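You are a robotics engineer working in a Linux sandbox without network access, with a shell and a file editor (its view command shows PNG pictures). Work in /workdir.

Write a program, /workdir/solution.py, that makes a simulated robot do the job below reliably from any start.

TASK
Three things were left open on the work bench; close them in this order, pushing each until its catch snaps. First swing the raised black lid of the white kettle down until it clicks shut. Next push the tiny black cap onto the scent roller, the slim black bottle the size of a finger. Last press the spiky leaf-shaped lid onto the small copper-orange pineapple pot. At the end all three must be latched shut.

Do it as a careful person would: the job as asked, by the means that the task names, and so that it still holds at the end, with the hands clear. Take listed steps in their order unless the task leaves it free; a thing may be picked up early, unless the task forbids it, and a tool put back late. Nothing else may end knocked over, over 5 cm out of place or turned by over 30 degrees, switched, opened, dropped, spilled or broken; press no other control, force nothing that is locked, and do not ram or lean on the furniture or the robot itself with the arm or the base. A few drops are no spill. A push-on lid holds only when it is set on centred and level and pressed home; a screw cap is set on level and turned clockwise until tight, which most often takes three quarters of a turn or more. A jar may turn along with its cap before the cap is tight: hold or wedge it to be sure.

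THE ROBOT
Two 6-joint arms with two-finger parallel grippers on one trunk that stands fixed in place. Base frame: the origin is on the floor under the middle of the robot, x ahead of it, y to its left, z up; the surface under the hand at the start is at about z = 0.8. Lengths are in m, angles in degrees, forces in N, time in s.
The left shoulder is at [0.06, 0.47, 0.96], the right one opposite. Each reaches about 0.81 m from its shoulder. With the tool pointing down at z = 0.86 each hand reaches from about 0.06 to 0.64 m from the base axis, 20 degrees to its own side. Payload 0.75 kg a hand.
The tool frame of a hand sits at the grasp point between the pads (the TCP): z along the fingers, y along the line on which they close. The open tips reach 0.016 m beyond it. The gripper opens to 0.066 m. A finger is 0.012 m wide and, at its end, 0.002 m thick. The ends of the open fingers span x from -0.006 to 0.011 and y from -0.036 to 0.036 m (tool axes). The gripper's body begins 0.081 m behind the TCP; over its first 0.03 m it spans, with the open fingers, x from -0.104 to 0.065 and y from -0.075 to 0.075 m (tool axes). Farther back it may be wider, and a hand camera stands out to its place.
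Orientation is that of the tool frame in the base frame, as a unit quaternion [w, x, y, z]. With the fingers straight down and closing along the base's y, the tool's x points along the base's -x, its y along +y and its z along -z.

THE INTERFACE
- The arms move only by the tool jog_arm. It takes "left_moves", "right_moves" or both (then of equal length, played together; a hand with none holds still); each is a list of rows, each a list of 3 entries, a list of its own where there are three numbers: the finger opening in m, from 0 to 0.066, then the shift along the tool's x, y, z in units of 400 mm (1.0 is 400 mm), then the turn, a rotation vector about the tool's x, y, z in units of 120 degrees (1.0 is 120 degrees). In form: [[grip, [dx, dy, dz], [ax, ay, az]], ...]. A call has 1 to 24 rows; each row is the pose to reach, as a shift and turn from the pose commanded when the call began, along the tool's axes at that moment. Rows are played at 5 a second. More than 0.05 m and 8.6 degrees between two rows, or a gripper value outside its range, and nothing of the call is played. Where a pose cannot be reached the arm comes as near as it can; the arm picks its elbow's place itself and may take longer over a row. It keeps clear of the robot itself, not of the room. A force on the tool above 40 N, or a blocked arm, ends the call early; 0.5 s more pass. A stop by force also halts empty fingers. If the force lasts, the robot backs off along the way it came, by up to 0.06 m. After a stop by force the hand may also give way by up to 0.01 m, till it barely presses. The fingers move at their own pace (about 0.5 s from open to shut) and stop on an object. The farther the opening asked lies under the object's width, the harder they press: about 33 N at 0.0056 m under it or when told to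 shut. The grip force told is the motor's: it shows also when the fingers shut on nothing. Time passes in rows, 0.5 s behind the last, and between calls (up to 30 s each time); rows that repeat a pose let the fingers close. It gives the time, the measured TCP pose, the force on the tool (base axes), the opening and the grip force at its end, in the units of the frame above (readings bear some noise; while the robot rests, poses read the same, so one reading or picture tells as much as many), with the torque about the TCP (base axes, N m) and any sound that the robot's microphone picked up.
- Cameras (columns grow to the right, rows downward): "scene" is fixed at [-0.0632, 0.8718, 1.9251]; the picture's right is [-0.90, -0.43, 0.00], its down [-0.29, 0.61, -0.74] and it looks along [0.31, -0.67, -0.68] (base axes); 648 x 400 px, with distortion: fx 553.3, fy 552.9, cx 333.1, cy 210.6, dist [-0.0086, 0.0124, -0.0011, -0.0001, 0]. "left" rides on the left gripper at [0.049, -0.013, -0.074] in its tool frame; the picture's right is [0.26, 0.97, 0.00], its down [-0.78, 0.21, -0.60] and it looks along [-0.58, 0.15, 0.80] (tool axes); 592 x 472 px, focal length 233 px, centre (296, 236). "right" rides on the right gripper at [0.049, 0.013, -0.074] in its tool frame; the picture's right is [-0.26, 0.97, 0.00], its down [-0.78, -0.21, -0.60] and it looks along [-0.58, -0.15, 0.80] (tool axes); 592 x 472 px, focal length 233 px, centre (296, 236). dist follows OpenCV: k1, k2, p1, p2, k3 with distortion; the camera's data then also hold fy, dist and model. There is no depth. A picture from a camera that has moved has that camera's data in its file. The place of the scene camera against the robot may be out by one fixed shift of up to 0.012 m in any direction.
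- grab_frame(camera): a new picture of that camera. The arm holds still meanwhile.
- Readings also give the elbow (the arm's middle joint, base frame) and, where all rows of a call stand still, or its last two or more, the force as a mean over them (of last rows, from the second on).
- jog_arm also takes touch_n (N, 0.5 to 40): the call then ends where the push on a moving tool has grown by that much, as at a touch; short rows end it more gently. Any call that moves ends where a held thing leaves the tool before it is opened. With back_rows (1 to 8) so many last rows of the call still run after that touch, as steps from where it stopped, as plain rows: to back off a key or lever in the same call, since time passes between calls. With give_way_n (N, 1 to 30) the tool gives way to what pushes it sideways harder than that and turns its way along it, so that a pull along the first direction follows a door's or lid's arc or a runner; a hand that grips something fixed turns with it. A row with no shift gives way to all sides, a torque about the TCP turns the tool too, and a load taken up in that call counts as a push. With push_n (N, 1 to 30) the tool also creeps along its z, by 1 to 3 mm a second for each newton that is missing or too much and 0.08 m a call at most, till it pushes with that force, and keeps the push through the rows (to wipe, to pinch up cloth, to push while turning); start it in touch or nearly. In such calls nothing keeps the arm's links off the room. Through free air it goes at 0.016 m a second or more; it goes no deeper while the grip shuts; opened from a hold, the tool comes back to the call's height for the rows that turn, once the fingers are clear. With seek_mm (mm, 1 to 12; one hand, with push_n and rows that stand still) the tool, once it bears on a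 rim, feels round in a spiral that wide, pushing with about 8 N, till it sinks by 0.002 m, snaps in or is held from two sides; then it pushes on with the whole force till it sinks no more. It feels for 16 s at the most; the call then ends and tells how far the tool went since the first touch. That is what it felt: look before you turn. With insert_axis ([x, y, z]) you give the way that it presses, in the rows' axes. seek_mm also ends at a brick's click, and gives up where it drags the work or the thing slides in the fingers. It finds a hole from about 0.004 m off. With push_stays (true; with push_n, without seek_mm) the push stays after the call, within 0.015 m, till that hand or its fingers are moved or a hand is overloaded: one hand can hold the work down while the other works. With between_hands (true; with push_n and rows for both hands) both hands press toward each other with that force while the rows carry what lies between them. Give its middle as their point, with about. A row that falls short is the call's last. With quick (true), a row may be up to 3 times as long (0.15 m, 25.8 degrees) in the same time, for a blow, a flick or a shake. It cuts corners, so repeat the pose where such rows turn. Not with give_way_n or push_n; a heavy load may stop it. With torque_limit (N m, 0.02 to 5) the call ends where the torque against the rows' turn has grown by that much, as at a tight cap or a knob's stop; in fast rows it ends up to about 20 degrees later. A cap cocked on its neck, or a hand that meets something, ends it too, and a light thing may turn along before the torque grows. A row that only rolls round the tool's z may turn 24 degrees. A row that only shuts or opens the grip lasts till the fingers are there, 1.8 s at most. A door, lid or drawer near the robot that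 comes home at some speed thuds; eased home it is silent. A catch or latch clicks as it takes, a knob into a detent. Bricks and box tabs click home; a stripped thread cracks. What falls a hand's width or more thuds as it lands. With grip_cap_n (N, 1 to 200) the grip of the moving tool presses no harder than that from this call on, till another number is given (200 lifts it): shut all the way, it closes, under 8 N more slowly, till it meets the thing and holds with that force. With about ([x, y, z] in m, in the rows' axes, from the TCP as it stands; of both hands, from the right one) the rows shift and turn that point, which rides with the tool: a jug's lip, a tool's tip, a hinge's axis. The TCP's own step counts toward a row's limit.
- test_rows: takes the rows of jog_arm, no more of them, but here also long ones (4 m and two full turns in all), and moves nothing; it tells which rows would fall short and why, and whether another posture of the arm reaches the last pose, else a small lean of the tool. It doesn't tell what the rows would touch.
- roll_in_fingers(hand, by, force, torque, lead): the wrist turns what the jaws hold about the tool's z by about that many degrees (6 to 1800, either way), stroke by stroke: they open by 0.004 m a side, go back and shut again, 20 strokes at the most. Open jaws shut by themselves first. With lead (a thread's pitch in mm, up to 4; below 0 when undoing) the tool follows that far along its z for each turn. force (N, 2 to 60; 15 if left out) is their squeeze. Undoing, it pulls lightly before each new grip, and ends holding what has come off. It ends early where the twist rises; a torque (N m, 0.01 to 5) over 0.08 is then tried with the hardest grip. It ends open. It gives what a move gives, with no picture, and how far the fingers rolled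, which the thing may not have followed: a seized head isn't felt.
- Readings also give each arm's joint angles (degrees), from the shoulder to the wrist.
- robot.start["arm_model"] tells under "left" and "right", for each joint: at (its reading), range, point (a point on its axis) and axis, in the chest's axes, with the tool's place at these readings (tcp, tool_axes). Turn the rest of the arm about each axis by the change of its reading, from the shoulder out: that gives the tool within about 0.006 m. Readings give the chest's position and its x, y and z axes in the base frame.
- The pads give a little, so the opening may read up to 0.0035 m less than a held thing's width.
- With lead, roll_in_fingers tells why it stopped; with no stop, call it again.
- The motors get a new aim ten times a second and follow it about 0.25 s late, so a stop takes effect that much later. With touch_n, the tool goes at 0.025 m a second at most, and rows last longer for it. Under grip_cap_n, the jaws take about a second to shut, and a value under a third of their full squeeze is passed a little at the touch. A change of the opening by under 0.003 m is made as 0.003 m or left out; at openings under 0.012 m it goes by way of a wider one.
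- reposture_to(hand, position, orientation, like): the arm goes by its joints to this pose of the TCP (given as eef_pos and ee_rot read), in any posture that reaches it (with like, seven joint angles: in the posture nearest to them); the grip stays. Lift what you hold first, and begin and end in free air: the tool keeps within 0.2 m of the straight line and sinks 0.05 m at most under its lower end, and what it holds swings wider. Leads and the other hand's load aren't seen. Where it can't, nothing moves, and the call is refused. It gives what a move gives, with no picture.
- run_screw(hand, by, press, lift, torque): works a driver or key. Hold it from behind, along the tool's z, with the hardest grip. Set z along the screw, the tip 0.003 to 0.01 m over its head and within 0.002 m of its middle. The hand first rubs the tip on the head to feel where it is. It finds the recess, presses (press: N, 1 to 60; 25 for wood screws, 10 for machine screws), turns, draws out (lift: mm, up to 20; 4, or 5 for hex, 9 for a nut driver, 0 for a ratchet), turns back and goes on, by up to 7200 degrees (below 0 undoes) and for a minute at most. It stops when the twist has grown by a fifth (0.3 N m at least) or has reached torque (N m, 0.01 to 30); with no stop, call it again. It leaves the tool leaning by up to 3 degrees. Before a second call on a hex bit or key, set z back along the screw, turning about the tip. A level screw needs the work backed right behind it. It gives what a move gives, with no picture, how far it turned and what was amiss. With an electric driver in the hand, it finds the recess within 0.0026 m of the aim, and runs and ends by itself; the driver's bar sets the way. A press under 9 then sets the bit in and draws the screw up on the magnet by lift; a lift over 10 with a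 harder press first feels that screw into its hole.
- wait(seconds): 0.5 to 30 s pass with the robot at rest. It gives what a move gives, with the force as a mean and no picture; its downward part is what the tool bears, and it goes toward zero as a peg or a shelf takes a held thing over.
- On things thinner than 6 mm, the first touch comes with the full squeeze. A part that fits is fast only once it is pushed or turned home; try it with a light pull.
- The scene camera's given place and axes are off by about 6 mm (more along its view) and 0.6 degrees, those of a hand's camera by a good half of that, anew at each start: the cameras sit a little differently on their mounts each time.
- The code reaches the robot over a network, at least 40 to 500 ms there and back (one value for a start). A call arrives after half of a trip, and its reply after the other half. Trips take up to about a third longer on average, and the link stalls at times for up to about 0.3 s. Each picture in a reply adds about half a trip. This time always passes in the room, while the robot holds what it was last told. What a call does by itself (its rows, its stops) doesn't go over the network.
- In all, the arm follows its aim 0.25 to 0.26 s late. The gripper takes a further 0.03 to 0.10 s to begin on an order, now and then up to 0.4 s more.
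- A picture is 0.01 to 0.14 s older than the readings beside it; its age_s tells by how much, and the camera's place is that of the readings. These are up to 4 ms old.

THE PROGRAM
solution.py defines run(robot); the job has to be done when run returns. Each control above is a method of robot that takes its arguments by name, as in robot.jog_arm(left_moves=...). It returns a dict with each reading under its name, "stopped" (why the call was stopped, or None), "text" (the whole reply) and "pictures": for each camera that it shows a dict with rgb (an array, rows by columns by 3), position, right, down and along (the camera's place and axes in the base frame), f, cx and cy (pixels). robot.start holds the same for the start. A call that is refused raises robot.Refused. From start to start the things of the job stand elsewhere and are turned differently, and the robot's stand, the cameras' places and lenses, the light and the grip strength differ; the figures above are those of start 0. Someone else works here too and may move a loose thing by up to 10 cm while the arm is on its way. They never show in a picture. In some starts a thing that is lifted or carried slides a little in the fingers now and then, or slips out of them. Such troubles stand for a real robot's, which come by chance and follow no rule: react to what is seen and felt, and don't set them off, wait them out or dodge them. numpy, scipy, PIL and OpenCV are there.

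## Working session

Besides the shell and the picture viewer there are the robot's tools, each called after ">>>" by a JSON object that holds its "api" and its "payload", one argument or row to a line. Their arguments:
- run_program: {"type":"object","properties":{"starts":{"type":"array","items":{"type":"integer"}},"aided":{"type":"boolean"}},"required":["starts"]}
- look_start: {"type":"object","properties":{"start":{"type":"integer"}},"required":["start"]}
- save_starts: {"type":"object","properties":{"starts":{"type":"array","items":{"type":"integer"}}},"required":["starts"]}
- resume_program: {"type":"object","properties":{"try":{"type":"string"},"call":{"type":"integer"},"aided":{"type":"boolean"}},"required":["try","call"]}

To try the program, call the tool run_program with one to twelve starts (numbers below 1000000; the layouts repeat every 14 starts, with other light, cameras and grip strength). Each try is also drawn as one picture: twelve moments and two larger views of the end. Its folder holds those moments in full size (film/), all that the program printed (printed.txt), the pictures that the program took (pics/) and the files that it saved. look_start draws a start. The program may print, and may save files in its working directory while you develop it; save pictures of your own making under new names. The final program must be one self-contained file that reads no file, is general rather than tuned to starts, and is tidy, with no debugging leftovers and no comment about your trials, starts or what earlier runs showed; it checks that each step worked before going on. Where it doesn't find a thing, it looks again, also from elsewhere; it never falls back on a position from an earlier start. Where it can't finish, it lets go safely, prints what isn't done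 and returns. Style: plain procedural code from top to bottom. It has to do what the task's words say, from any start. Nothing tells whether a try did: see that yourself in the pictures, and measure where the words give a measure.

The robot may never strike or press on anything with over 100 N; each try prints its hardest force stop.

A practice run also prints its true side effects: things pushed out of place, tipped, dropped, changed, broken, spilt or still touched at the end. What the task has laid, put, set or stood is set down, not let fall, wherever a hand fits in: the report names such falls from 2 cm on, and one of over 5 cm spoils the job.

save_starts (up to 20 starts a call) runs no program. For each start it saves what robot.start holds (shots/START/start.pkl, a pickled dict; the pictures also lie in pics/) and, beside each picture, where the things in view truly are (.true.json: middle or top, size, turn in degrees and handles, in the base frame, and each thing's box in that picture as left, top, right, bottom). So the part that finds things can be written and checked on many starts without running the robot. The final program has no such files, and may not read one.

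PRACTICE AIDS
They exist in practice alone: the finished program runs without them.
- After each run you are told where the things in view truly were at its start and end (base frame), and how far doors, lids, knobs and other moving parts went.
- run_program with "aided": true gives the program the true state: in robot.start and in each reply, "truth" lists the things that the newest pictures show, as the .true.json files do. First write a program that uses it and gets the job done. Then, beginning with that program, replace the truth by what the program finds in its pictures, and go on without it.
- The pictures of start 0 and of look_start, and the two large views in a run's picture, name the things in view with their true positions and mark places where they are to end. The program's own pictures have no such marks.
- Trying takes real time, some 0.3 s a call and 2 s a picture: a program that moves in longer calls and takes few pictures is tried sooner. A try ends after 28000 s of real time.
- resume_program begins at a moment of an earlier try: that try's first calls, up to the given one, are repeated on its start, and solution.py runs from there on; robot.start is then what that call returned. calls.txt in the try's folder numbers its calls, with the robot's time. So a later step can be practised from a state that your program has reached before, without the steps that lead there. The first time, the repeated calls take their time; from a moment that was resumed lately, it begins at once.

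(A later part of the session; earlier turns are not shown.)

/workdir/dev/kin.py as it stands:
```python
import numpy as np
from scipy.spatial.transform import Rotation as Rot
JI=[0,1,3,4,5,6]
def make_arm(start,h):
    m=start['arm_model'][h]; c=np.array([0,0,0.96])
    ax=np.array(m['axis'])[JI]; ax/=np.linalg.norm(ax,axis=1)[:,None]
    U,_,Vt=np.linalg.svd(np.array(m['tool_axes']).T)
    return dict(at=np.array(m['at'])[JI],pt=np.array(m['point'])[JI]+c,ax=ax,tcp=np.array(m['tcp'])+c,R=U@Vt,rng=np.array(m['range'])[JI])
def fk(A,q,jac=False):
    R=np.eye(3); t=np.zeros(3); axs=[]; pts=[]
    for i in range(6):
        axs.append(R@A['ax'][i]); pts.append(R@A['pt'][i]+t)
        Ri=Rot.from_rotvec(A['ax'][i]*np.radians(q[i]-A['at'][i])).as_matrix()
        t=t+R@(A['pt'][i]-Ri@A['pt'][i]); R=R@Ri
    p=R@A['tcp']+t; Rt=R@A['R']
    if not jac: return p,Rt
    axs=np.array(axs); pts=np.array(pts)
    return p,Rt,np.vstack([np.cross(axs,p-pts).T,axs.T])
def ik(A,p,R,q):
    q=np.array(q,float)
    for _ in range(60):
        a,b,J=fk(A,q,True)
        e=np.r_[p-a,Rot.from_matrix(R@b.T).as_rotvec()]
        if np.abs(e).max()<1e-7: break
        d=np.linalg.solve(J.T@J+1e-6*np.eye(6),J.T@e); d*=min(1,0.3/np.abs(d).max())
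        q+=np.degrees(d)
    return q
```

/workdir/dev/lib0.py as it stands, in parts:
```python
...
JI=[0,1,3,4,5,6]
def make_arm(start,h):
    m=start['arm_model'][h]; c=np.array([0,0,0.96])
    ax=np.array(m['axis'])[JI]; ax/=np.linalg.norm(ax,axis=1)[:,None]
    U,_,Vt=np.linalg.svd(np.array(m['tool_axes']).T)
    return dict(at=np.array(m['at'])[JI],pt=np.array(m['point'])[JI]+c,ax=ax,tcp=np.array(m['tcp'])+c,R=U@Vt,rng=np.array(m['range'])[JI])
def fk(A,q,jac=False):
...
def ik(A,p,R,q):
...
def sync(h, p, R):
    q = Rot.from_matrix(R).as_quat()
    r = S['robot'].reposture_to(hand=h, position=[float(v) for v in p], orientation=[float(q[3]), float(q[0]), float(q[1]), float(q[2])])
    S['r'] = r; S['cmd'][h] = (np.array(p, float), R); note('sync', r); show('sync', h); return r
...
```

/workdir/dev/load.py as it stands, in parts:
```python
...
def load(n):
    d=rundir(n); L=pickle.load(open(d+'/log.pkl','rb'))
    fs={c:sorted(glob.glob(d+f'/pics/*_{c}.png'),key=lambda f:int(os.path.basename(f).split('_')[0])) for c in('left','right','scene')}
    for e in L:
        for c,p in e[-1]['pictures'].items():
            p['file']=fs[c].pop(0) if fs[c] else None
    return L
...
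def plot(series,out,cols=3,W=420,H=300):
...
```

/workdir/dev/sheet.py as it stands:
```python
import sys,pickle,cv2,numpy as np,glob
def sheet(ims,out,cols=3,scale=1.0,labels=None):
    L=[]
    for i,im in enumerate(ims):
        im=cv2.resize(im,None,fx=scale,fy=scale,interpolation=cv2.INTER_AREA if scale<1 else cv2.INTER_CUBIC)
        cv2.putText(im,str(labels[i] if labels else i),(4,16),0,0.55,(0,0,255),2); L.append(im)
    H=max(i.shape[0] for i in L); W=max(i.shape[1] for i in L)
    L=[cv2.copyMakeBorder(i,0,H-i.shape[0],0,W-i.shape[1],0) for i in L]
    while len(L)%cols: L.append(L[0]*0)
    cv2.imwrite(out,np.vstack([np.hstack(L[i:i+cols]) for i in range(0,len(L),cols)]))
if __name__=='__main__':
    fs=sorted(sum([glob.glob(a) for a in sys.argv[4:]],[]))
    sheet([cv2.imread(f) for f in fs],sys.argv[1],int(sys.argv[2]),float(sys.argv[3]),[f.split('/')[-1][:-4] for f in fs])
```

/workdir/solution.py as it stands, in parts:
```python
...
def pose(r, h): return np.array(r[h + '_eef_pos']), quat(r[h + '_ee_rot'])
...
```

View /workdir/v/b.png

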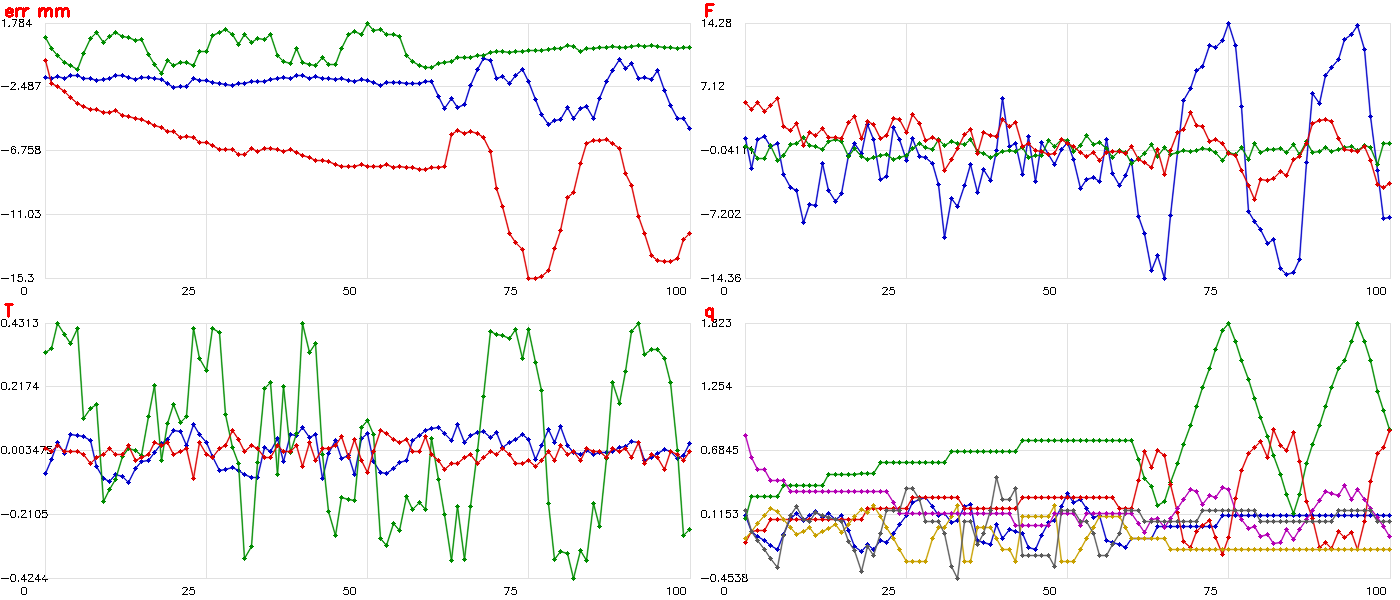

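```bash
cd /workdir; cat > dev/vis.py <<'E'
import numpy as np, cv2
from scipy.spatial.transform import Rotation as Rot
BENCH = 0.8

def turn(v):
    return cv2.Rodrigues(np.asarray(v, float))[0]

def turn_of(R):
    return Rot.from_matrix(R).as_rotvec()

def make_view(pic):
    """A picture with its camera, its colours against the bench's, and where bare wood shows."""
    U, _, Vt = np.linalg.svd(np.column_stack([pic['right'], pic['down'], pic['along']]))
    K = np.array([[pic['f'], 0, pic['cx'] - 0.5], [0, pic.get('fy', pic['f']), pic['cy'] - 0.5], [0, 0, 1.0]])
    rgb = np.asarray(pic['rgb'])[:, :, :3]
    lg = np.log(cv2.GaussianBlur(rgb.astype(np.float32), (0, 0), 0.8) + 8)
    tone = np.dstack([lg[..., 1], lg[..., 0] - lg[..., 1], lg[..., 1] - lg[..., 2]])
    some = tone[::4, ::4].reshape(-1, 3)
    some = some[(some[:, 0] > 4.4) & (some[:, 1] > 0.04) & (some[:, 1] < 0.4) & (some[:, 2] > 0.15) & (some[:, 2] < 0.6)]
    tone -= np.median(some, axis=0) if len(some) > 50 else np.float32([5.2, 0.18, 0.3])
    wood = (tone[..., 0] > -0.6) & (abs(tone[..., 1]) < 0.13) & (tone[..., 2] > -0.14) & (tone[..., 2] < 0.35)
    wood = cv2.morphologyEx(wood.astype(np.uint8), cv2.MORPH_CLOSE, np.ones((5, 5), np.uint8))
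    wood = cv2.erode(wood, np.ones((9, 9), np.uint8))
    c = np.array(pic['position'], float)
    return dict(rgb=rgb, tone=tone, wood=wood, grey=np.log(rgb.sum(axis=2, dtype=np.float32) + 20), K=K,
                c=c, R=U @ Vt, read_c=c.copy(), read_R=U @ Vt)

def project(view, pts):
    q = (np.asarray(pts) - view['c']) @ view['R'] @ view['K'].T
    return q[..., :2] / np.maximum(q[..., 2:], 1e-4)

def rays(view, px):
    """Directions of pixels in the camera's own axes."""
    px = np.asarray(px, float)
    return np.concatenate([px, np.ones(px.shape[:-1] + (1,))], axis=-1) @ np.linalg.inv(view['K']).T

def on_level(view, px, z=BENCH):
    d = rays(view, px) @ view['R'].T
    return view['c'] + d * ((z - view['c'][2]) / np.minimum(d[..., 2:], -1e-3))

def grain_map(view, corner, res, n):
    """The wood grain of a view as seen from straight above, and where it is valid."""
    G = np.array([[res, 0, corner[0] - view['c'][0]], [0, res, corner[1] - view['c'][1]], [0, 0, BENCH - view['c'][2]]])
    H = view['K'] @ view['R'].T @ G
    height = view['c'][2] - BENCH
    shrink = res * view['K'][0, 0] / height
    grey = cv2.GaussianBlur(view['grey'], (0, 0), 0.4 * shrink) if shrink > 1.5 else view['grey']
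    img = cv2.warpPerspective(grey, H, (n, n), flags=cv2.INTER_LINEAR | cv2.WARP_INVERSE_MAP, borderMode=cv2.BORDER_REPLICATE)
    ok = cv2.warpPerspective(view['wood'], H, (n, n), flags=cv2.INTER_NEAREST | cv2.WARP_INVERSE_MAP).astype(np.float32)
    k = np.arange(n, dtype=np.float32)
    ok *= (k[None] * res + G[0, 2]) ** 2 + (k[:, None] * res + G[1, 2]) ** 2 < (2.3 * height) ** 2
    ok *= H[2, 0] * k[None] + H[2, 1] * k[:, None] + H[2, 2] > 0
    fine = cv2.GaussianBlur(img * ok, (0, 0), 1.1) / (cv2.GaussianBlur(ok, (0, 0), 1.1) + 1e-6)
    broad = cv2.GaussianBlur(img * ok, (0, 0), 3.5) / (cv2.GaussianBlur(ok, (0, 0), 3.5) + 1e-6)
    return np.clip(fine - broad, -0.08, 0.08) * ok, ok

def match_grain(a, b, search, coarse=1.0):
    """Spots of the bench found in both views: rays in a, rays in b, and each spot's weight matrix."""
    ha, hb = a['c'][2] - BENCH, b['c'][2] - BENCH
    low = a if ha < hb else b
    res = coarse * 1.15 * max(ha, hb) / a['K'][0, 0]
    n = int(np.clip(3.6 * min(ha, hb) / res, 100, 520))
    corner = low['c'][:2] + low['R'][:2, 2] * min(ha, hb) * 0.9 - res * n / 2
    A, ok_a = grain_map(a, corner, res, n)
    B, ok_b = grain_map(b, corner, res, n)
    half = 14
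    cover = cv2.blur(ok_a * ok_b, (2 * half + 1, 2 * half + 1))
    gx, gy = cv2.Sobel(A, -1, 1, 0) / 8, cv2.Sobel(A, -1, 0, 1) / 8
    stride = int(np.clip(np.sqrt((cover > 0.95).sum() / 160), 10, 30))
    at, to, weight = [], [], []
    for y in range(half + search, n - half - search, stride):
        for x in range(half + search, n - half - search, stride):
            if cover[y, x] < 0.95:
                continue
            box = np.s_[y - half:y + half + 1, x - half:x + half + 1]
            wide = B[y - half - search:y + half + search + 1, x - half - search:x + half + search + 1]
            _, score, _, (i, j) = cv2.minMaxLoc(cv2.matchTemplate(wide, A[box], cv2.TM_CCORR_NORMED))
            if score < 0.65:
                continue
            tile = A[box].ravel()
            g = np.column_stack([gx[box].ravel(), gy[box].ravel()])
            G = g.T @ g + 1e-9 * np.eye(2)
            p = np.array([x + i - search, y + j - search], float)
            for _ in range(2):
                other = cv2.getRectSubPix(B, (2 * half + 1, 2 * half + 1), (float(p[0]), float(p[1]))).ravel()
                diff = tile - other * np.sqrt(tile @ tile / (other @ other + 1e-12))
                p += np.clip(np.linalg.solve(G, g.T @ diff), -1, 1)
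            val, vec = np.linalg.eigh(G)
            sigma = np.sqrt(0.08 ** 2 + 25 * np.mean(diff ** 2) / np.maximum(val, 1e-9))
            at.append((x, y))
            to.append(p)
            weight.append(vec.T / sigma[:, None] / res * (ha + hb))
    if len(at) < 8:
        return None
    spots = [np.column_stack([corner + np.array(p) * res, np.full(len(p), BENCH)]) for p in (at, to)]
    return dict(a=a, b=b, ra=(spots[0] - a['c']) @ a['R'], rb=(spots[1] - b['c']) @ b['R'], W=np.array(weight))

def bench_hits(view, r):
    """Where rays meet the bench, and how that changes with the camera's shift and turn."""
    d = r @ view['R'].T
    v = d * ((BENCH - view['c'][2]) / d[:, 2:])
    P = np.zeros((len(d), 2, 3))
    P[:, 0, 0] = P[:, 1, 1] = 1
    P[:, :, 2] = -d[:, :2] / d[:, 2:]
    return view['c'][:2] + v[:, :2], np.concatenate([P, np.cross(v[:, None], P)], axis=2)

def link_errors(link):
    a, b = link['a'], link['b']
    (pa, Ja), (pb, Jb) = bench_hits(a, link['ra']), bench_hits(b, link['rb'])
    height = a['c'][2] + b['c'][2] - 2 * BENCH
    W = link['W'] / height
    e = np.einsum('nij,nj->ni', W, pa - pb)
    Ja, Jb = W @ Ja, -W @ Jb
    Ja[:, :, 2] -= e / height
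    Jb[:, :, 2] -= e / height
    return e, Ja, Jb

def adjust(views, links, slack=(0.006, 0.06), scales=(30, 15, 8, 4, 2, 2)):
    """Shift and turn the views' cameras till the matched spots agree, near their expected poses."""
    slot = {id(v): 6 * i for i, v in enumerate(views)}
    stiff = np.repeat(1 / np.square(slack), 3)
    for scale in scales:
        H = np.diag(np.tile(stiff, len(views)))
        g = np.concatenate([stiff * np.r_[v['c'] - v['guess'][0], turn_of(v['R'] @ v['guess'][1].T)] for v in views])
        for link in links:
            e, Ja, Jb = link_errors(link)
            w = 1 / np.sqrt(1 + (e ** 2).sum(axis=1) / scale ** 2)
            link['good'] = int(((e ** 2).sum(axis=1) < 9).sum())
            parts = [(slot[id(v)], (J * w[:, None, None]).reshape(-1, 6)) for v, J in ((link['a'], Ja), (link['b'], Jb)) if id(v) in slot]
            for i, Ji in parts:
                g[i:i + 6] += Ji.T @ (e * w[:, None]).ravel()
                for j, Jj in parts:
                    H[i:i + 6, j:j + 6] += Ji.T @ Jj
        step = -np.linalg.solve(H, g).reshape(-1, 6)
        for v, s in zip(views, step):
            v['c'], v['R'] = v['c'] + s[:3], turn(s[3:]) @ v['R']
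    return H

def likeness(a, b):
    """Small where two views show the same part of the bench at a like scale."""
    ha, hb = a['c'][2] - BENCH, b['c'][2] - BENCH
    apart = np.linalg.norm(a['c'][:2] + a['R'][:2, 2] * ha - b['c'][:2] - b['R'][:2, 2] * hb)
    return abs(np.log(ha / hb)) + apart / max(ha, hb)
E
cat > dev/a3.py <<'E'
import sys,time; sys.path.insert(0,'dev')
from load import *
from vis import *
cv2.setNumThreads(1)
def slam(n,N=14,verbose=True):
    L=load(n); h='right'; V=[]; links=[]
    for t,c,r in L:
        if 't' in r: last=r
        if h in r['pictures'] and t!='start':
            p=r['pictures'][h]; v=make_view(dict(p,rgb=rgb(p))); v['q']=np.array(last[h+'_joint angles'])[JI]; v['tag']=t; v['r']=last; del v['tone']; V.append(v)
    K=[]
    for v in V:
        t0=time.time()
        if K:
            o=K[-1]; v['R']=v['read_R']@o['read_R'].T@o['R']; v['c']=v['read_c']+o['c']-o['read_c']
        v['guess']=(v['c'].copy(),v['R'].copy())
        near=sorted(K[:N],key=lambda k:likeness(v,k))[:3]
        ls=[]
        for search,coarse,m in ((9,1.6,2),(3,1,3)):
            ls=[l for l in (match_grain(v,k,search,coarse) for k in near[:m]) if l]
            adjust([v],ls)
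        K.append(v); t1=time.time()
        if len(K)<=N:
            links+=ls; v['guess']=(v['read_c'],v['read_R']); adjust(K,links,scales=(8,4,2,2))
        if len(K)==min(N,len(V)):
            links=[l for l in (match_grain(a,b,3) for i,a in enumerate(K) for b in K[:i] if likeness(a,b)<1.3) if l]; adjust(K,links,scales=(4,2,2,2))
            if verbose: print('all',[(l['good'],len(l['W'])) for l in links][:20])
        if verbose and len(K)<=N: print(v['tag'],[(l['good'],len(l['W'])) for l in ls],round(t1-t0,2))
    return L,V
if __name__=='__main__':
    L,V=slam(sys.argv[1])
    D=[]
    for v in V:
        Rz=Rot.from_euler('z',v['q'][0],degrees=True).as_matrix()
        D.append(np.r_[(v['c']-v['read_c'])@Rz*1000,np.degrees(turn_of(v['R']@v['read_R'].T))@Rz])
        if len(D)<15: print(v['tag'],v['q'],D[-1])
    D=np.array(D)[13:];n=np.arange(len(D))
    if len(D): plot([('mm',*[(n,D[:,j]-D[:,j].mean()) for j in range(3)]),('deg',*[(n,D[:,j]-D[:,j].mean()) for j in range(3,6)])],'v/b.png',2,700,300)
E
export OMP_NUM_THREADS=1; python3 dev/a3.py 2;  python3 dev/a3.py 4
```

```text
grab [] 0.0
roller cap [] 0.05
roller cap [] 0.12
roller cap [(50, 102)] 0.2
scent roller [(11, 21)] 0.22
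scent roller [(6, 8)] 0.21
pineapple pot [] 0.21
pineapple pot [(5, 10), (8, 9)] 0.21
pineapple lid [(9, 11)] 0.19
all [(142, 163), (11, 23), (10, 12), (6, 8), (7, 8), (5, 8), (9, 13)]
pineapple lid [] 0.18
grab [40.1 11.3 76.1  0.3 92.1 39.9] [0. 0. 0. 0. 0. 0.]
roller cap [41.2 22.  85.1  0.3 72.5  0. ] [ 0.  0.  0.  0.  0. -0.]
roller cap [41.3 25.7 89.5  0.3 64.4 -0.1] [-1.77  0.47 -0.24  4.57  3.63 -1.07]
roller cap [41.3 27.8 91.3  0.3 60.5 -0.1] [ -4.07   5.16 -13.     3.52   2.83  -1.14]
scent roller [40.  36.7 60.9  0.1 82.  -0.2] [10.87  0.81  1.94  2.42  6.47  0.19]
scent roller [39.9 38.4 65.5  0.1 75.6 -0.2] [-4.04  3.75 -4.55  3.16  2.36  3.79]
pineapple pot [28.9 52.7 32.3  0.2 96.9 -0.2] [-0.42 -9.04 -7.3   1.08 -0.5   1.8 ]
pineapple pot [28.9 51.5 42.3  0.2 88.2 -0.3] [ 3.78 -6.15  3.84  2.82  0.81  0.57]
pineapple lid [11.1 15.  93.6  0.5 71.5 -0.2] [-3.75  4.21  4.45 -1.26  0.85  0.56]
pineapple lid [11.  18.6 99.4  0.5 61.5 -0.2] [ 0.  0.  0. -0.  0.  0.]
survey [] 0.0
survey [(168, 176)] 0.1
survey [(140, 150), (146, 152)] 0.19
survey [(152, 155), (137, 138), (167, 167)] 0.21
survey [(146, 154), (172, 177), (175, 176)] 0.27
lid [(154, 159), (165, 169), (129, 134)] 0.19
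lid [(156, 163), (64, 64), (80, 80)] 0.15
lid [(158, 169), (143, 146), (30, 30)] 0.19
lid [(131, 151), (159, 175), (161, 162)] 0.27
lid [(133, 154), (151, 168), (171, 174)] 0.25
lid [(116, 163), (154, 156), (164, 171)] 0.25
x [(162, 165), (133, 134), (187, 189)] 0.2
x [(138, 158), (168, 174), (170, 174)] 0.25
all [(168, 183), (139, 148), (152, 157), (140, 141), (171, 172), (151, 156), (168, 170), (172, 175), (179, 181), (141, 152), (163, 169), (155, 162), (63, 63), (159, 163), (141, 145), (158, 169), (159, 161), (159, 176), (133, 150), (146, 153)]
j0 [(117, 152), (149, 174), (171, 173)] 0.29
survey [ 38.2  10.4  69.1  -0.1 101.1   0.2] [-4.57 -1.23 -1.94  5.1  -0.61 -0.76]
survey [49.8 12.2 85.7 -0.1 82.4  0.2] [-8.02  0.85  0.5   5.1  -0.61 -2.39]
survey [34.8 23.6 69.7 -0.1 87.4 -0.2] [-4.24  2.11  0.33  5.15 -0.56 -2.01]
survey [21.2 14.5 85.8 -0.1 82.3 -0.1] [ 1.1   2.61 -0.1   4.98 -0.51 -2.6 ]
survey [ 23.2  -3.1 107.4  -0.1  77.7  -0.1] [ 2.21  0.63 -0.72  4.97 -0.55 -2.93]
lid [ 11.1  -0.2 125.5   0.   33.2  -0.3] [ 4.36  1.62  1.51  5.33 -0.55 -4.51]
lid [ 11.    5.9 130.1   0.   22.3  -0.1] [ 4.37  0.49  2.26  4.69 -0.56 -5.24]
lid [ 11.   10.  131.3   0.1  17.1  -0.2] [ 4.64 -0.17  2.91  4.35 -0.59 -5.52]
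lid [ 10.9  13.2 126.9   0.4  18.6  -0.7] [ 4.24  0.64  3.13  4.41 -0.57 -5.49]
lid [ 10.9  15.4 122.2   0.4  21.1  -0.7] [ 3.79  1.39  3.37  4.57 -0.54 -5.34]
lid [ 11.    8.4 117.9   0.2  34.1  -0.5] [ 3.64  2.58  1.99  5.22 -0.54 -4.6 ]
x [ 34.5  11.9 105.1   0.   38.9   0.1] [-4.29  0.93  2.54  5.83 -0.58 -3.84]
x [ 34.7  14.8 106.4  -0.2  34.3   0.2] [-4.23  0.74  3.06  5.65 -0.57 -4.19]
j0 [ 34.8  15.  106.5  -0.3  34.1   0.3] [-4.32  0.62  2.93  5.65 -0.58 -4.19]
```

View /workdir/v/b.png

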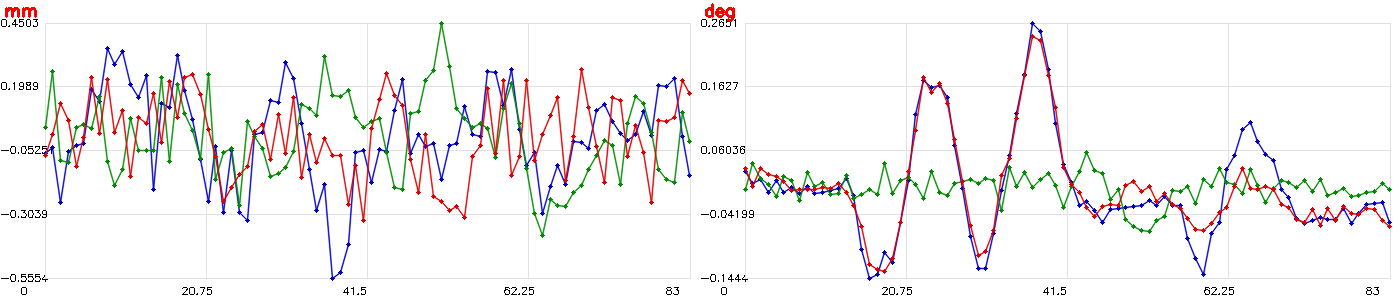

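```bash
cd /workdir; cat > dev/a4.py <<'E'
import sys,time; sys.path.insert(0,'dev')
from a3 import *
from scipy.optimize import least_squares
L,V=slam(4,verbose=False); A=make_arm(L[0][2],'right'); V=V[:14]+V[14::6]
def pred(v,x):
    q=v['q']; p0,R0,J=fk(A,q,True); d=x[:6].copy(); d[[1,2,4]]+=-x[6:9]*J[2,[1,2,4]]/0.4
    p1,R1=fk(A,q+d)
    c=R0.T@(v['read_c']-p0)+x[9:12]/1000; R=turn(np.radians(x[12:15]))@R0.T@v['read_R']
    return p1+R1@c,R1@R
def res(x,show=False):
    o=[]
    G=turn([0,0,np.radians(x[17])]); c0=np.array([.4,-.2,.8])
    for v in V:
        c,R=pred(v,x); cm=c0+G@(v['c']-c0)*(1+x[18]/100)+[x[15]/1000,x[16]/1000,0]
        o.append(np.r_[(cm-c)*1000/0.2,np.degrees(turn_of(G@v['R']@R.T))/0.03])
        if show: print(o[-1]*np.repeat([.2,.03],3))
    return np.r_[np.ravel(o),x[:15]/[.01,2,2,5,5,5,1,1,1,3,3,3,.4,.4,.4]]
s=least_squares(res,np.zeros(19)); res(s.x,True); print(s.x); print(np.sqrt(np.diag(np.linalg.inv(s.jac.T@s.jac))))
E
export OMP_NUM_THREADS=1; python3 dev/a4.py
```

```text
[ 0.52 -0.61  0.14  0.04 -0.01 -0.02]
[ 0.01  0.04  0.39  0.01 -0.05  0.02]
[ 0.27 -0.36 -0.41 -0.02  0.03 -0.01]
[ 0.44 -0.77 -0.42 -0.    0.07  0.03]
[ 0.23 -0.54 -0.04  0.05  0.    0.06]
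[ 0.17 -0.39 -0.22  0.01 -0.01  0.01]
[-0.13  0.05 -0.32 -0.   -0.02  0.02]
[ 0.08  0.31 -0.13  0.03 -0.05  0.06]
[-0.09  0.52 -0.18  0.02 -0.02  0.02]
[-0.15  0.37 -0.09  0.01  0.01  0.02]
[-0.07 -0.24 -0.42  0.04  0.01  0.03]
[-0.03  0.03  0.12 -0.01 -0.01 -0.02]
[ 0.03  0.09  0.17 -0.03  0.01 -0.04]
[-0.06  0.08  0.02 -0.01 -0.   -0.02]
[-0.17  0.35  0.12 -0.03  0.02 -0.04]
[-0.1   0.14  0.12 -0.   -0.01 -0.02]
[ 0.03  0.16  0.06  0.02  0.02 -0.01]
[-0.07  0.07  0.14 -0.   -0.   -0.01]
[-0.07 -0.22  0.16  0.   -0.01 -0.01]
[-0.1   0.22 -0.02 -0.01  0.02  0.01]
[-0.1  -0.08  0.11 -0.01  0.01 -0.04]
[-0.22  0.2   0.12 -0.03 -0.01 -0.01]
[-0.11  0.14  0.27 -0.01 -0.02 -0.  ]
[-0.08  0.12  0.05 -0.01  0.02 -0.02]
[-0.21  0.17 -0.1  -0.03  0.   -0.01]
[-0.09 -0.03 -0.15  0.01  0.   -0.01]
[-0.09  0.13  0.13 -0.   -0.    0.  ]
[ 0.14  0.05  0.22  0.   -0.01 -0.01]
[-0.   -0.26  0.64  5.23 -0.46  2.81 -0.19 -0.29  0.46  0.54 -2.62 -3.11  0.05 -0.27  0.21 -1.58  9.27 -1.35  1.97]
[0.01 0.11 0.14 0.02 0.3  0.4  0.06 0.11 0.08 0.68 0.51 0.32 0.02 0.3  0.39 0.37 0.32 0.04 0.07]
```

```bash
cd /workdir; cat > dev/a5.py <<'E'
import sys,time; sys.path.insert(0,'dev')
from load import *
from scipy.optimize import least_squares
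D=[];h=sys.argv[1]
for n in sys.argv[2:]:
    L=load(n); A=make_arm(L[0][2],h)
    for t,c,r in L[2:]:
        if 't' not in r: continue
        q=np.array(r[h+'_joint angles'])[JI]; p,R,J=fk(A,q,True)
        D.append((q-ik(A,*c[h],q),np.linalg.inv(J).T,-J[2],np.r_[r[h+'_ft_force'],r[h+'_torque']]))
E=np.array([d[0] for d in D]);Ji=np.array([d[1] for d in D]);lev=np.array([d[2] for d in D]);F=np.array([d[3] for d in D])
def res(x):
    tau=np.radians(E-x[6:12]*lev)*x[:6]
    P=np.einsum('nij,nj->ni',Ji,tau)
    e=(P-F); e[:,3:]*=6*(np.linalg.norm(F[:,3:],axis=1)<0.3)[:,None]
    return np.r_[e.ravel(),x[6:12]*0.1]
s=least_squares(res,np.r_[100,200,200,50,40,10,0,1,1,0,0,0.],loss='soft_l1'); print(s.x, res(s.x)[:-6].reshape(-1,6).std(0),F.std(0))
E
python3 dev/a5.py right 4 5 6; python3 dev/a5.py right 5 6
python3 - <<'E'
import sys; sys.path.insert(0,'dev')
from load import *
L=load(3); P=[r['pictures']['right'] for t,c,r in L if 'right' in r['pictures']]
L=load(4); Q=[r['pictures']['right'] for t,c,r in L if t=='lid']
f=lambda p,x,y:rgb(p)[y-45:y+45,x-45:x+45,::-1][::-1,::-1].copy()
sheet([f(P[4],345,170),f(Q[3],332,215),f(Q[2],338,228)],'v/a.png',3,5)
E
```

```text
[ 33.96 124.19 120.1   -0.78 -16.21  -0.13  -0.     1.96   0.98   0.06   6.68   0.  ] [3.18 2.21 1.57 1.06 1.56 0.14] [4.6  3.11 2.64 0.16 0.22 0.03]
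[ 32.95 137.87 182.16  -5.88  -6.64   2.3    0.     1.9    0.6    0.06  29.01   0.  ] [2.32 1.51 1.3  1.23 1.8  0.12] [4.26 2.87 2.51 0.14 0.19 0.03]
```

View /workdir/v/a.png

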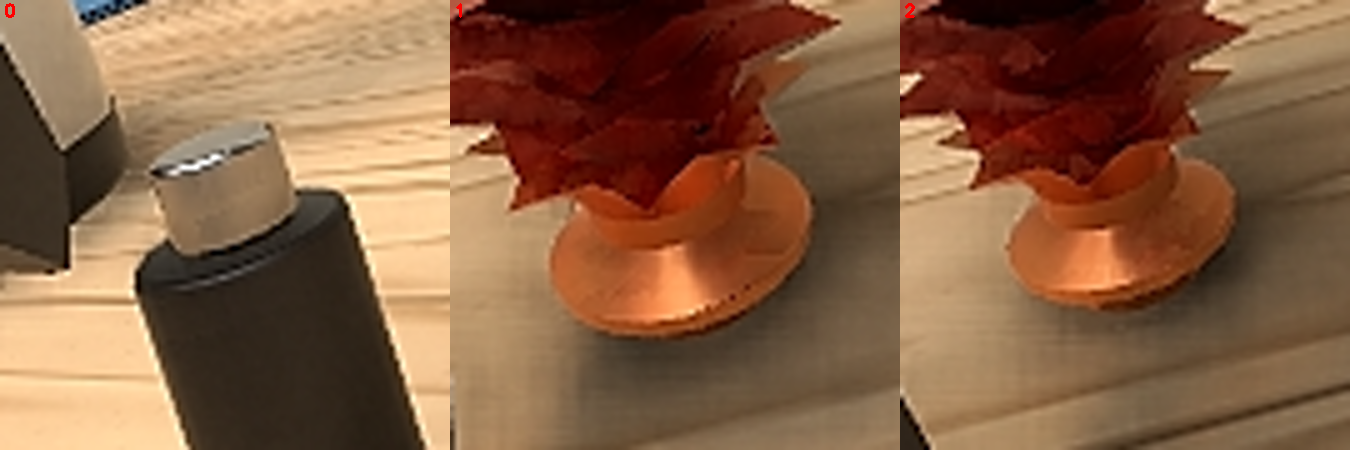

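```bash
cd /workdir; mkdir -p src; cat > src/00_head.py <<'E'
"""Close the kettle, cap the scent roller and press the lid onto the pineapple pot.

The arm readings are some degrees off, so each arm first calibrates itself on the grain of the bench.
The things are then located by fitting their outlines in the hand cameras' pictures.
Lengths are in m, joint angles in degrees, rotation vectors in radians.
"""
import cv2
import numpy as np
from scipy.spatial.transform import Rotation

BENCH = 0.8
UP = np.array([0.0, 0.0, 1.0])
OPEN = 0.066
JOINTS = [0, 1, 3, 4, 5, 6]
SAG = np.array([0.0, 1.9, 0.7, 0.0, 0.0, 0.0])
STIFFNESS = np.array([40.0, 140.0, 180.0, 50.0, 40.0, 10.0])

E
cat > src/10_arm.py <<'E'

# ---------------------------------------------------------------- arm geometry

def turn(vector):
    return cv2.Rodrigues(np.asarray(vector, float))[0]


def turn_of(R):
    return Rotation.from_matrix(R).as_rotvec()


def squared_up(M):
    U, _, Vt = np.linalg.svd(M)
    return U @ Vt


def make_arm(robot, hand):
    """Everything known about one arm: its model, calibration, last command and last reading."""
    model = robot.start['arm_model'][hand]
    chest = np.array(robot.start['chest position'])
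    axes = np.array(model['axis'])[JOINTS]
    arm = dict(robot=robot, hand=hand, at=np.array(model['at'])[JOINTS], limits=np.array(model['range'])[JOINTS],
               points=np.array(model['point'])[JOINTS] + chest, axes=axes / np.linalg.norm(axes, axis=1)[:, None],
               tcp=np.array(model['tcp']) + chest, tool=squared_up(np.array(model['tool_axes']).T),
               errors=np.zeros(14), views=[], links=[], grip=OPEN, bias=np.zeros(3), clicks=0, command=None)
    take_reply(arm, robot.start)
    return arm


def forward(arm, q):
    """Tool position, tool axes and Jacobian at the joint angles q."""
    R, shift, axes, points = np.eye(3), np.zeros(3), [], []
    for axis, point, angle in zip(arm['axes'], arm['points'], np.radians(q - arm['at'])):
        axes.append(R @ axis)
        points.append(R @ point + shift)
        step = turn(axis * angle)
        shift = shift + R @ (point - step @ point)
        R = R @ step
    p = R @ arm['tcp'] + shift
    return p, R @ arm['tool'], np.vstack([np.cross(axes, p - np.array(points)).T, np.transpose(axes)])


def inverse(arm, p, R, q=None):
    """Joint angles for a tool pose with the elbow up, or None where the arm cannot take it."""
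    if q is None:
        q = np.array([np.degrees(bearing(arm, p)) * arm['axes'][0][2], 20, 85, 0, 50, 0])
    for _ in range(40):
        p0, R0, J = forward(arm, q)
        miss = np.r_[p - p0, turn_of(R @ R0.T)]
        if np.abs(miss).max() < 1e-6:
            inside = np.all((q > arm['limits'][:, 0]) & (q < arm['limits'][:, 1]))
            return q if inside else None
        step = np.linalg.solve(J.T @ J + 1e-6 * np.eye(6), J.T @ miss)
        q = q + np.degrees(step) * min(1, 0.4 / np.abs(step).max())
    return None


def bearing(arm, p):
    return np.arctan2(p[1] - arm['points'][0][1], p[0] - arm['points'][0][0])


def tool_axes(heading, lean):
    """Fingers down and leaning `lean` degrees out along `heading`, with the closing line level."""
    return turn(UP * heading) @ turn([0, -np.radians(lean), 0]) @ np.diag([-1.0, 1.0, -1.0])


def offset_basis(J):
    """How the five zero errors and the three bends under gravity add to the joint readings."""
    basis = np.zeros((6, 8))
    basis[1:, :5] = np.eye(5)
    basis[[1, 2, 4], [5, 6, 7]] = -J[2, [1, 2, 4]] / 0.4
    return basis


def true_tool(arm, q, p_read):
    """Calibrated tool pose for a reading, and its derivative by the joint errors."""
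    p0, R0, J0 = forward(arm, q)
    basis = offset_basis(J0)
    p, R, J = forward(arm, q + np.degrees(basis @ arm['errors'][:8]))
    return p + p_read - p0, R, R0, J @ basis


def tool_pose(arm):
    return true_tool(arm, arm['q'], arm['p_read'])[:2]


# ---------------------------------------------------------------- moving

def take_reply(arm, reply):
    hand = arm['hand']
    arm['q'] = np.array(reply[hand + '_joint angles'])[JOINTS]
    arm['p_read'] = np.array(reply[hand + '_eef_pos'])
    arm['force'] = np.array(reply[hand + '_ft_force'])
    arm['width'] = reply[hand + '_gripper_width']
    arm['clicks'] += 'click' in reply['text'].lower()
    arm['cut_short'] = bool(reply['stopped']) or 'out of reach' in reply['text']


def command_for(arm, p, R, push=0.0):
    """The pose to command so that the soft arm truly stands at p, R while pushing down with `push` N."""
    q = inverse(arm, p, R)
    if q is None:
        raise RuntimeError('a pose is out of reach')
    J = forward(arm, q)[2]
    q = q - np.degrees(offset_basis(J) @ arm['errors'][:8]) + SAG * J[2] - np.degrees(push * J[2] / STIFFNESS)
    p, R, _ = forward(arm, q)
    return p + arm['bias'], R


def reposture(arm, p, R):
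    """Go through free air to a true pose; this also makes the commanded pose known."""
    arm['bias'] = np.zeros(3)
    command = command_for(arm, p, R)
    x, y, z, w = Rotation.from_matrix(command[1]).as_quat().tolist()
    take_reply(arm, arm['robot'].reposture_to(hand=arm['hand'], position=command[0].tolist(), orientation=[w, x, y, z]))
    arm['command'], arm['aim'] = command, (np.array(p, float), R)


def play(arm, commands, **options):
    """Play commanded poses as rows; False if the arm was stopped on the way."""
    for first in range(0, len(commands), 24):
        part = commands[first:first + 24]
        p0, R0 = arm['command']
        rows = [[float(arm['grip']), (R0.T @ (p - p0) / 0.4).tolist(), (np.degrees(turn_of(R0.T @ R)) / 120).tolist()]
                for p, R in part]
        take_reply(arm, arm['robot'].jog_arm(**{arm['hand'] + '_moves': rows}, **options))
        arm['command'] = part[-1]
        if arm['cut_short']:
            return False
    return True


def glide(arm, p, R=None, pace=0.025, rest=0):
    """Move the tool in a straight line to a true pose."""
    p0, R0 = arm['aim']
    R = R0 if R is None else R
    swing = turn_of(R @ R0.T)
    n = int(np.ceil(max(np.linalg.norm(p - p0) / pace, np.degrees(np.linalg.norm(swing)) / 6, 1)))
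    commands = [command_for(arm, p0 + (p - p0) * k / n, turn(swing * k / n) @ R0) for k in range(1, n + 1)]
    arm['aim'] = (np.array(p, float), R)
    return play(arm, commands + commands[-1:] * rest)


def set_grip(arm, opening, **options):
    arm['grip'] = opening
    play(arm, [arm['command']] * 4, **options)

E
python3 - <<'E'
s=open('/workdir/dev/vis.py').read()
s=s[s.index('def make_view'):]
s=s[:s.index('def adjust')]+'''def expected_camera(arm, view):
    """The camera pose that the calibrated arm gives for a view, and its derivative by the arm's errors."""
    p, R, R0, J = true_tool(arm, view['q'], view['p_read'])
    lever = R @ (R0.T @ (view['read_c'] - view['p_read']) + arm['errors'][8:11])
    D = np.zeros((6, 14))
    D[:, :8] = np.vstack([J[:3] + np.cross(J[3:].T, lever).T, J[3:]])
    D[:3, 8:11] = D[3:, 11:] = R
    return p + lever, R @ turn(arm['errors'][11:]) @ R0.T @ view['read_R'], D

def adjust(arm, views, links, slack, scales, calibrate=False):
    """Move the views' cameras till the matched spots agree; with `calibrate`, fit the arm's errors too."""
    slot = {id(view): 14 + 6 * i for i, view in enumerate(views)}
    stiff = np.repeat(1 / np.square(slack), 3)
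    for scale in scales:
        H, g = np.zeros((14 + 6 * len(views),) * 2), np.zeros(14 + 6 * len(views))
        H[:14, :14] = np.diag(1 / arm['spread'] ** 2)
        g[:14] = (arm['errors'] - arm['likely']) / arm['spread'] ** 2
        for view in views:
            c, R, D = expected_camera(arm, view)
            J = np.zeros((6, len(g)))
            J[:, :14], J[:, slot[id(view)]:slot[id(view)] + 6] = -D, np.eye(6)
            miss = np.r_[view['c'] - c, turn_of(view['R'] @ R.T)]
            H += J.T * stiff @ J
            g += J.T * stiff @ miss
        for link in links:
            e, Ja, Jb = link_errors(link)
            w = 1 / np.sqrt(1 + (e ** 2).sum(axis=1) / scale ** 2)
            link['good'] = int(((e ** 2).sum(axis=1) < 9).sum())
            parts = [(slot[id(view)], (J * w[:, None, None]).reshape(-1, 6))
                     for view, J in ((link['a'], Ja), (link['b'], Jb)) if id(view) in slot]
            for i, Ji in parts:
                g[i:i + 6] += Ji.T @ (e * w[:, None]).ravel()
                for j, Jj in parts:
                    H[i:i + 6, j:j + 6] += Ji.T @ Jj
        first = 0 if calibrate else 14
        step = np.r_[np.zeros(first), -np.linalg.solve(H[first:, first:], g[first:])]
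        arm['errors'] = arm['errors'] + step[:14]
        for view, move in zip(views, step[14:].reshape(-1, 6)):
            view['c'], view['R'] = view['c'] + move[:3], turn(move[3:]) @ view['R']

'''+s[s.index('def likeness'):]+'''
def look(arm, learn=False):
    """A picture of the hand's camera at its true pose; with `learn` it also refines the calibration."""
    view = make_view(arm['robot'].grab_frame(camera=arm['hand'])['pictures'][arm['hand']])
    view['q'], view['p_read'] = arm['q'], arm['p_read']
    view['c'], view['R'], _ = expected_camera(arm, view)
    if not learn:
        return view
    near = sorted(arm['views'], key=lambda other: likeness(view, other))
    links = []
    for search, coarse, count in ((9, 1.6, 2), (3, 1.0, 3)):
        links = [link for link in (match_grain(view, other, search, coarse) for other in near[:count]) if link]
        adjust(arm, [view], links, (0.006, 0.03), (30, 15, 8, 4, 2, 2))
    links = [link for link in links if link['good'] >= max(20, 0.25 * len(link['W']))]
    if links or not near:
        arm['views'].append(view)
        arm['links'] += links
        adjust(arm, arm['views'], arm['links'], (0.0003, 0.0006), (8, 3, 2), calibrate=True)
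    else:
        view['c'], view['R'], _ = expected_camera(arm, view)
    return view

'''
s=s.replace("    U, _, Vt = np.linalg.svd(np.column_stack([pic['right'], pic['down'], pic['along']]))\n","    R = squared_up(np.column_stack([pic['right'], pic['down'], pic['along']]))\n").replace("R=U @ Vt","R=R")
s=s.replace("\n\ndef ","\n\n\ndef ")
open('/workdir/src/20_grain.py','w').write("\n# ---------------------------------------------------------------- locating a camera by the wood grain\n\n"+s)
s=open('/workdir/src/10_arm.py').read()
s=s.replace("""errors=np.zeros(14), views=[], links=[], grip=OPEN, bias=np.zeros(3), clicks=0, command=None)""","""errors=np.zeros(14), likely=np.zeros(14), spread=ERROR_SPREAD.copy(),
               views=[], links=[], grip=OPEN, bias=np.zeros(3), clicks=0, command=None)""")
open('/workdir/src/10_arm.py','w').write(s)
open('/workdir/src/00_head.py','a').write("""# Five joint zeros, three bends under gravity, and the shift and turn of the camera on its mount.
ERROR_SPREAD = np.r_[np.radians([1, 1, 4, 4, 4, 0.5, 0.5, 1]), [0.003] * 3, np.radians([0.3] * 3)]

""")
E
cat > src/30_fit.py <<'E'

# ---------------------------------------------------------------- fitting outlines

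def ring(radius, z, n=36):
    angle = np.arange(n) * 2 * np.pi / n
    return np.column_stack([radius * np.cos(angle), radius * np.sin(angle), np.broadcast_to(z, n)])


def solid(profile):
    return np.vstack([ring(radius, z) for radius, z in profile])


def outline(view, p, R, points, convex):
    """Points along a part's outline, in the thing's own axes, with their pixels and outward normals."""
    px = project(view, p + points @ R.T)
    if convex:
        order = cv2.convexHull(px.astype(np.float32), returnPoints=False)[:, 0]
        points, px = points[order], px[order]
    if cv2.contourArea(px.astype(np.float32), oriented=True) < 0:
        points, px = points[::-1], px[::-1]
    side = np.roll(px, -1, axis=0) - px
    length = np.linalg.norm(side, axis=1) + 1e-9
    ends = np.cumsum(length)
    n = int(np.clip(ends[-1] / 1.5, 12, 200))
    way = (np.arange(n) + 0.5) * ends[-1] / n
    k = np.searchsorted(ends, way)
    share = (1 - (ends[k] - way) / length[k])[:, None]
    normal = np.column_stack([side[k, 1], -side[k, 0]]) / length[k, None]
    return points[k] + share * (np.roll(points, -1, axis=0) - points)[k], px[k] + share * side[k], normal


def sample(image, px):
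    px = px.astype(np.float32)
    return cv2.remap(image, px[..., 0], px[..., 1], cv2.INTER_LINEAR, borderMode=cv2.BORDER_REPLICATE)


def find_edges(view, px, normal, reach, kind):
    """How far along each normal the thing's edge lies, and whether a fitting edge is there."""
    steps = np.arange(-reach - 3, reach + 3.1, 0.5)
    lines = px[:, None] + normal[:, None] * steps[None, :, None]
    colour = sample(view['rgb'], lines).astype(np.float32)
    tone = sample(view['tone'], lines)
    level = colour @ np.float32(EDGE_CHANNELS[kind])
    rise = level[:, 7:-3] + level[:, 6:-4] - level[:, 4:-6] - level[:, 3:-7]
    inner, outer = tone[:, 1:-9], tone[:, 9:-1]
    if kind == 'black':
        fits = (inner[..., 0] < -0.55) & (outer[..., 0] > inner[..., 0] + 0.4)
    elif kind == 'copper':
        fits = (inner[..., 1] > 0.15) & (outer[..., 1] < 0.15) & (outer[..., 0] > -0.7)
    else:
        fits = (inner[..., 0] < -0.7) & (outer[..., 0] > inner[..., 0] + 0.3)
    rows = np.arange(len(px))
    k = np.argmax(np.where(fits, rise, -1)[:, 1:-1], axis=1) + 1
    before, peak, after = rise[rows, k - 1], rise[rows, k], rise[rows, k + 1]
    offset = steps[k + 5] + 0.25 * (before - after) / np.minimum(before - 2 * peak + after, -1e-3)
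    h, w = view['rgb'].shape[:2]
    inside = (px[:, 0] > 3) & (px[:, 0] < w - 4) & (px[:, 1] > 3) & (px[:, 1] < h - 4)
    return offset, fits[rows, k] & (peak >= before) & (peak >= after) & (peak > 12) & inside


EDGE_CHANNELS = dict(black=(0.4, 0.4, 0.2), copper=(-0.3, 0.6, 0.7), hollow=(0.5, 0.5, 0.0))

E
cat > dev/wrap.py <<'E'

# ---- development only
import pickle, time
LOG = []
class Spy:
    def __init__(s, robot):
        s.r = robot; s.start = robot.start; s.Refused = robot.Refused; s.truth = {}; s.note('start', {}, robot.start)
    def note(s, name, kw, r):
        e = dict(r); e['pictures'] = {c: {k: v for k, v in p.items() if k != 'rgb'} for c, p in r.get('pictures', {}).items()}
        for t in r.get('truth', []): s.truth[t['name']] = t
        LOG.append((name, kw, e)); s.last = r
        odd = {k: v for k, v in r.items() if v and not k.startswith(('left_', 'right_', 'chest')) and k not in ('t', 'text', 'pictures', 'truth', 'taken', 'arm_model') and 'allow' not in k}
        if odd: print('  !!', len(LOG) - 1, r.get('t'), odd)
    def __getattr__(s, name):
        def f(**kw):
            r = getattr(s.r, name)(**kw); s.note(name, kw, r); return r
        return f
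def mm(v, d=1): return np.round(np.asarray(v) * 1000, d)
def dg(v): return np.round(np.degrees(v), 1)
_run = run
def run(robot):
    np.set_printoptions(precision=4, suppress=True, linewidth=200)
    try: _run(Spy(robot))
    finally:
        pickle.dump(LOG, open('log.pkl', 'wb'))
        print(' ' * 1600)
E
cat > dev/e5.py <<'E'
def run(robot):
    arm = make_arm(robot, 'right'); T = robot.truth
    def at(p, lean): return np.array(p), tool_axes(bearing(arm, p), lean)
    reposture(arm, *at([0.34, -0.24, 1.12], 0)); look(arm, True)
    for p, lean in (([0.36, -0.19, 1.08], 0), ([0.33, -0.12, 1.04], 0), ([0.43, -0.2, 1.0], 10), ([0.43, -0.33, 1.0], 0), ([0.38, -0.3, 0.96], 15)):
        glide(arm, *at(p, lean), rest=1); look(arm, True); print(dg(arm['errors'][:8]), mm(arm['errors'][8:11]), [l['good'] for l in arm['links'][-3:]])
    for name, z in (('pineapple lid', 0.85), ('pineapple pot', 0.88), ('scent roller', 0.86), ('roller cap', 0.85)):
        c = np.array(T[name]['centre']); c[2] = 0; b = bearing(arm, c); u = np.array([np.cos(b), np.sin(b), 0])
        for d, zz, lean, db in ((0, 0.95, 20, 0), (-0.03, z + 0.03, 20, 0.3), (-0.03, z, 22, 0), (0, z + 0.02, 20, 0), (0, 0.95, 20, -0.2)):
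            glide(arm, c + u * d + UP * zz, tool_axes(b + db, lean), rest=1); look(arm, True)
        print(dg(arm['errors'][:8]), mm(arm['errors'][8:11]), [l['good'] for l in arm['links'][-15:]])
    for w in (0.05, 0.03, 0.014, 0.0):
        set_grip(arm, w); look(arm)
    for p, lean in (([0.38, -0.27, 0.0], 15), ([0.57, -0.12, 0.0], 30)):
        p, R = at(p, lean)
        glide(arm, p + UP * 0.93, R); glide(arm, p + UP * 0.83, R); glide(arm, p + UP * 0.813, R, pace=0.004)
        for f in (0, 3, 6, 9, 12, 16, 20, 24, 16, 8, 0, -8, -16):
            play(arm, [command_for(arm, p + UP * 0.813, R, f)] * 4); look(arm)
            a, B = tool_pose(arm); b = turn(UP * bearing(arm, p))
            print(f, mm((a - p) @ b), dg(turn_of(B @ R.T) @ b), (arm['force'] @ b).round(1), (arm['q'] - inverse(arm, *arm['command'])).round(2))
        glide(arm, p + UP * 0.93, R)
E
cat src/*.py dev/e5.py dev/wrap.py > solution.py
```

```text
(no output)
```

>>> {"api": "run_program", "payload": {
  "starts": [2],
  "aided": true
}}

```text
start 2: the program ran to its end; ended at 122 s after 120 calls; force stops 1, the hardest at 41 N; side effects: none; picture: runs/007_start2/film.png
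truly, at the start (base frame, m): kettle lid middle [0.397, 0.129, 1.056], turned to 81.9 degrees (shut 0.0, open 82.0); scent roller middle [0.341, -0.113, 0.824], turned 92.0 degrees; pineapple pot middle [0.564, -0.354, 0.833], turned 173.0 degrees; roller cap middle [0.4, -0.17, 0.81], turned 0.0 degrees; pineapple lid middle [0.47, -0.39, 0.823], turned 0.0 degrees; kettle switch middle [0.395, 0.227, 0.822], turned to -0.0 degrees (shut 0.0, open 14.0)
truly, at the end (base frame, m): kettle lid middle [0.397, 0.129, 1.056], turned to 81.9 degrees (shut 0.0, open 82.0); scent roller middle [0.341, -0.113, 0.824], turned 92.0 degrees; pineapple pot middle [0.564, -0.354, 0.833], turned 173.0 degrees; roller cap middle [0.4, -0.17, 0.81], turned 0.0 degrees; yoga block middle [0.85, -0.05, 0.838], turned 0.0 degrees; kettle middle [0.419, 0.13, 0.898], turned -180.0 degrees; pineapple lid middle [0.47, -0.39, 0.823], turned 0.0 degrees; mat spray trigger middle [0.71, -0.519, 0.98], turned to -0.0 degrees (shut 0.0, open 20.0); kettle switch middle [0.395, 0.227, 0.822], turned to -0.0 degrees (shut 0.0, open 14.0); mat spray middle [0.74, -0.515, 0.912], turned 8.0 degrees; sponge middle [0.625, -0.525, 0.816]
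truly, parts that move: kettle lid turns from 0 (shut) to 82 (open) degrees: 81.9 at the start, 81.9 to 81.9 on the way, 81.9 at the end; kettle switch turns from 0 (shut) to 14 (open) degrees: -0 at the start, -0 to -0 on the way, -0 at the end; add key slides from 0 (shut) to 2 (open) mm: -0 at the start, -0 to -0 on the way, -0 at the end; start key slides from 0 (shut) to 2 (open) mm: -0 at the start, -0 to -0 on the way, -0 at the end; clear key slides from 0 (shut) to 2 (open) mm: -0 at the start, -0 to -0 on the way, -0 at the end; mat spray trigger turns from 0 (shut) to 20 (open) degrees: -0 at the start, -0 to -0 on the way, -0 at the end
] [-0.3  1.5 -0.1] [-2.4  0.1  8.3] [-0.05 -4.76 -4.23 -0.55 -0.39  0.3 ]
  !! 110 112.9 {'stops so far': '1, the hardest at 41 N'}
16 [  0.8  -1.4 818.3] [-0.3  1.4 -0.1] [-8.8 -0.4 -3.4] [-0.05 -2.74 -3.51 -0.55  0.85  0.3 ]
  !! 112 114.5 {'stops so far': '1, the hardest at 41 N'}
8 [  9.4  -1.7 834.9] [-0.3 -1.2 -0.1] [-2.1  0.7 -7.6] [-0.05 -1.71 -3.18 -0.55  1.    0.3 ]
  !! 114 116.2 {'stops so far': '1, the hardest at 41 N'}
0 [ 21.7  -1.8 865.2] [-0.4 -5.6 -0.1] [ 2.9  0.  -6.6] [-0.05 -1.69 -3.15 -0.65  0.64  0.4 ]
  !! 116 118.0 {'stops so far': '1, the hardest at 41 N'}
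-8 [ 30.4  -2.  895.5] [-0.4 -9.5 -0.1] [ 2.3 -0.9 -6.2] [-0.05 -1.86 -2.53 -0.65  0.39  0.4 ]
  !! 118 119.7 {'stops so far': '1, the hardest at 41 N'}
-16 [ 40.   -1.5 928.5] [ -0.2 -13.7  -0.2] [-1.   0.8 -7. ] [-0.05 -1.64 -3.   -0.55  0.63  0.51]
  !! 120 121.6 {'stops so far': '1, the hardest at 41 N'}
```

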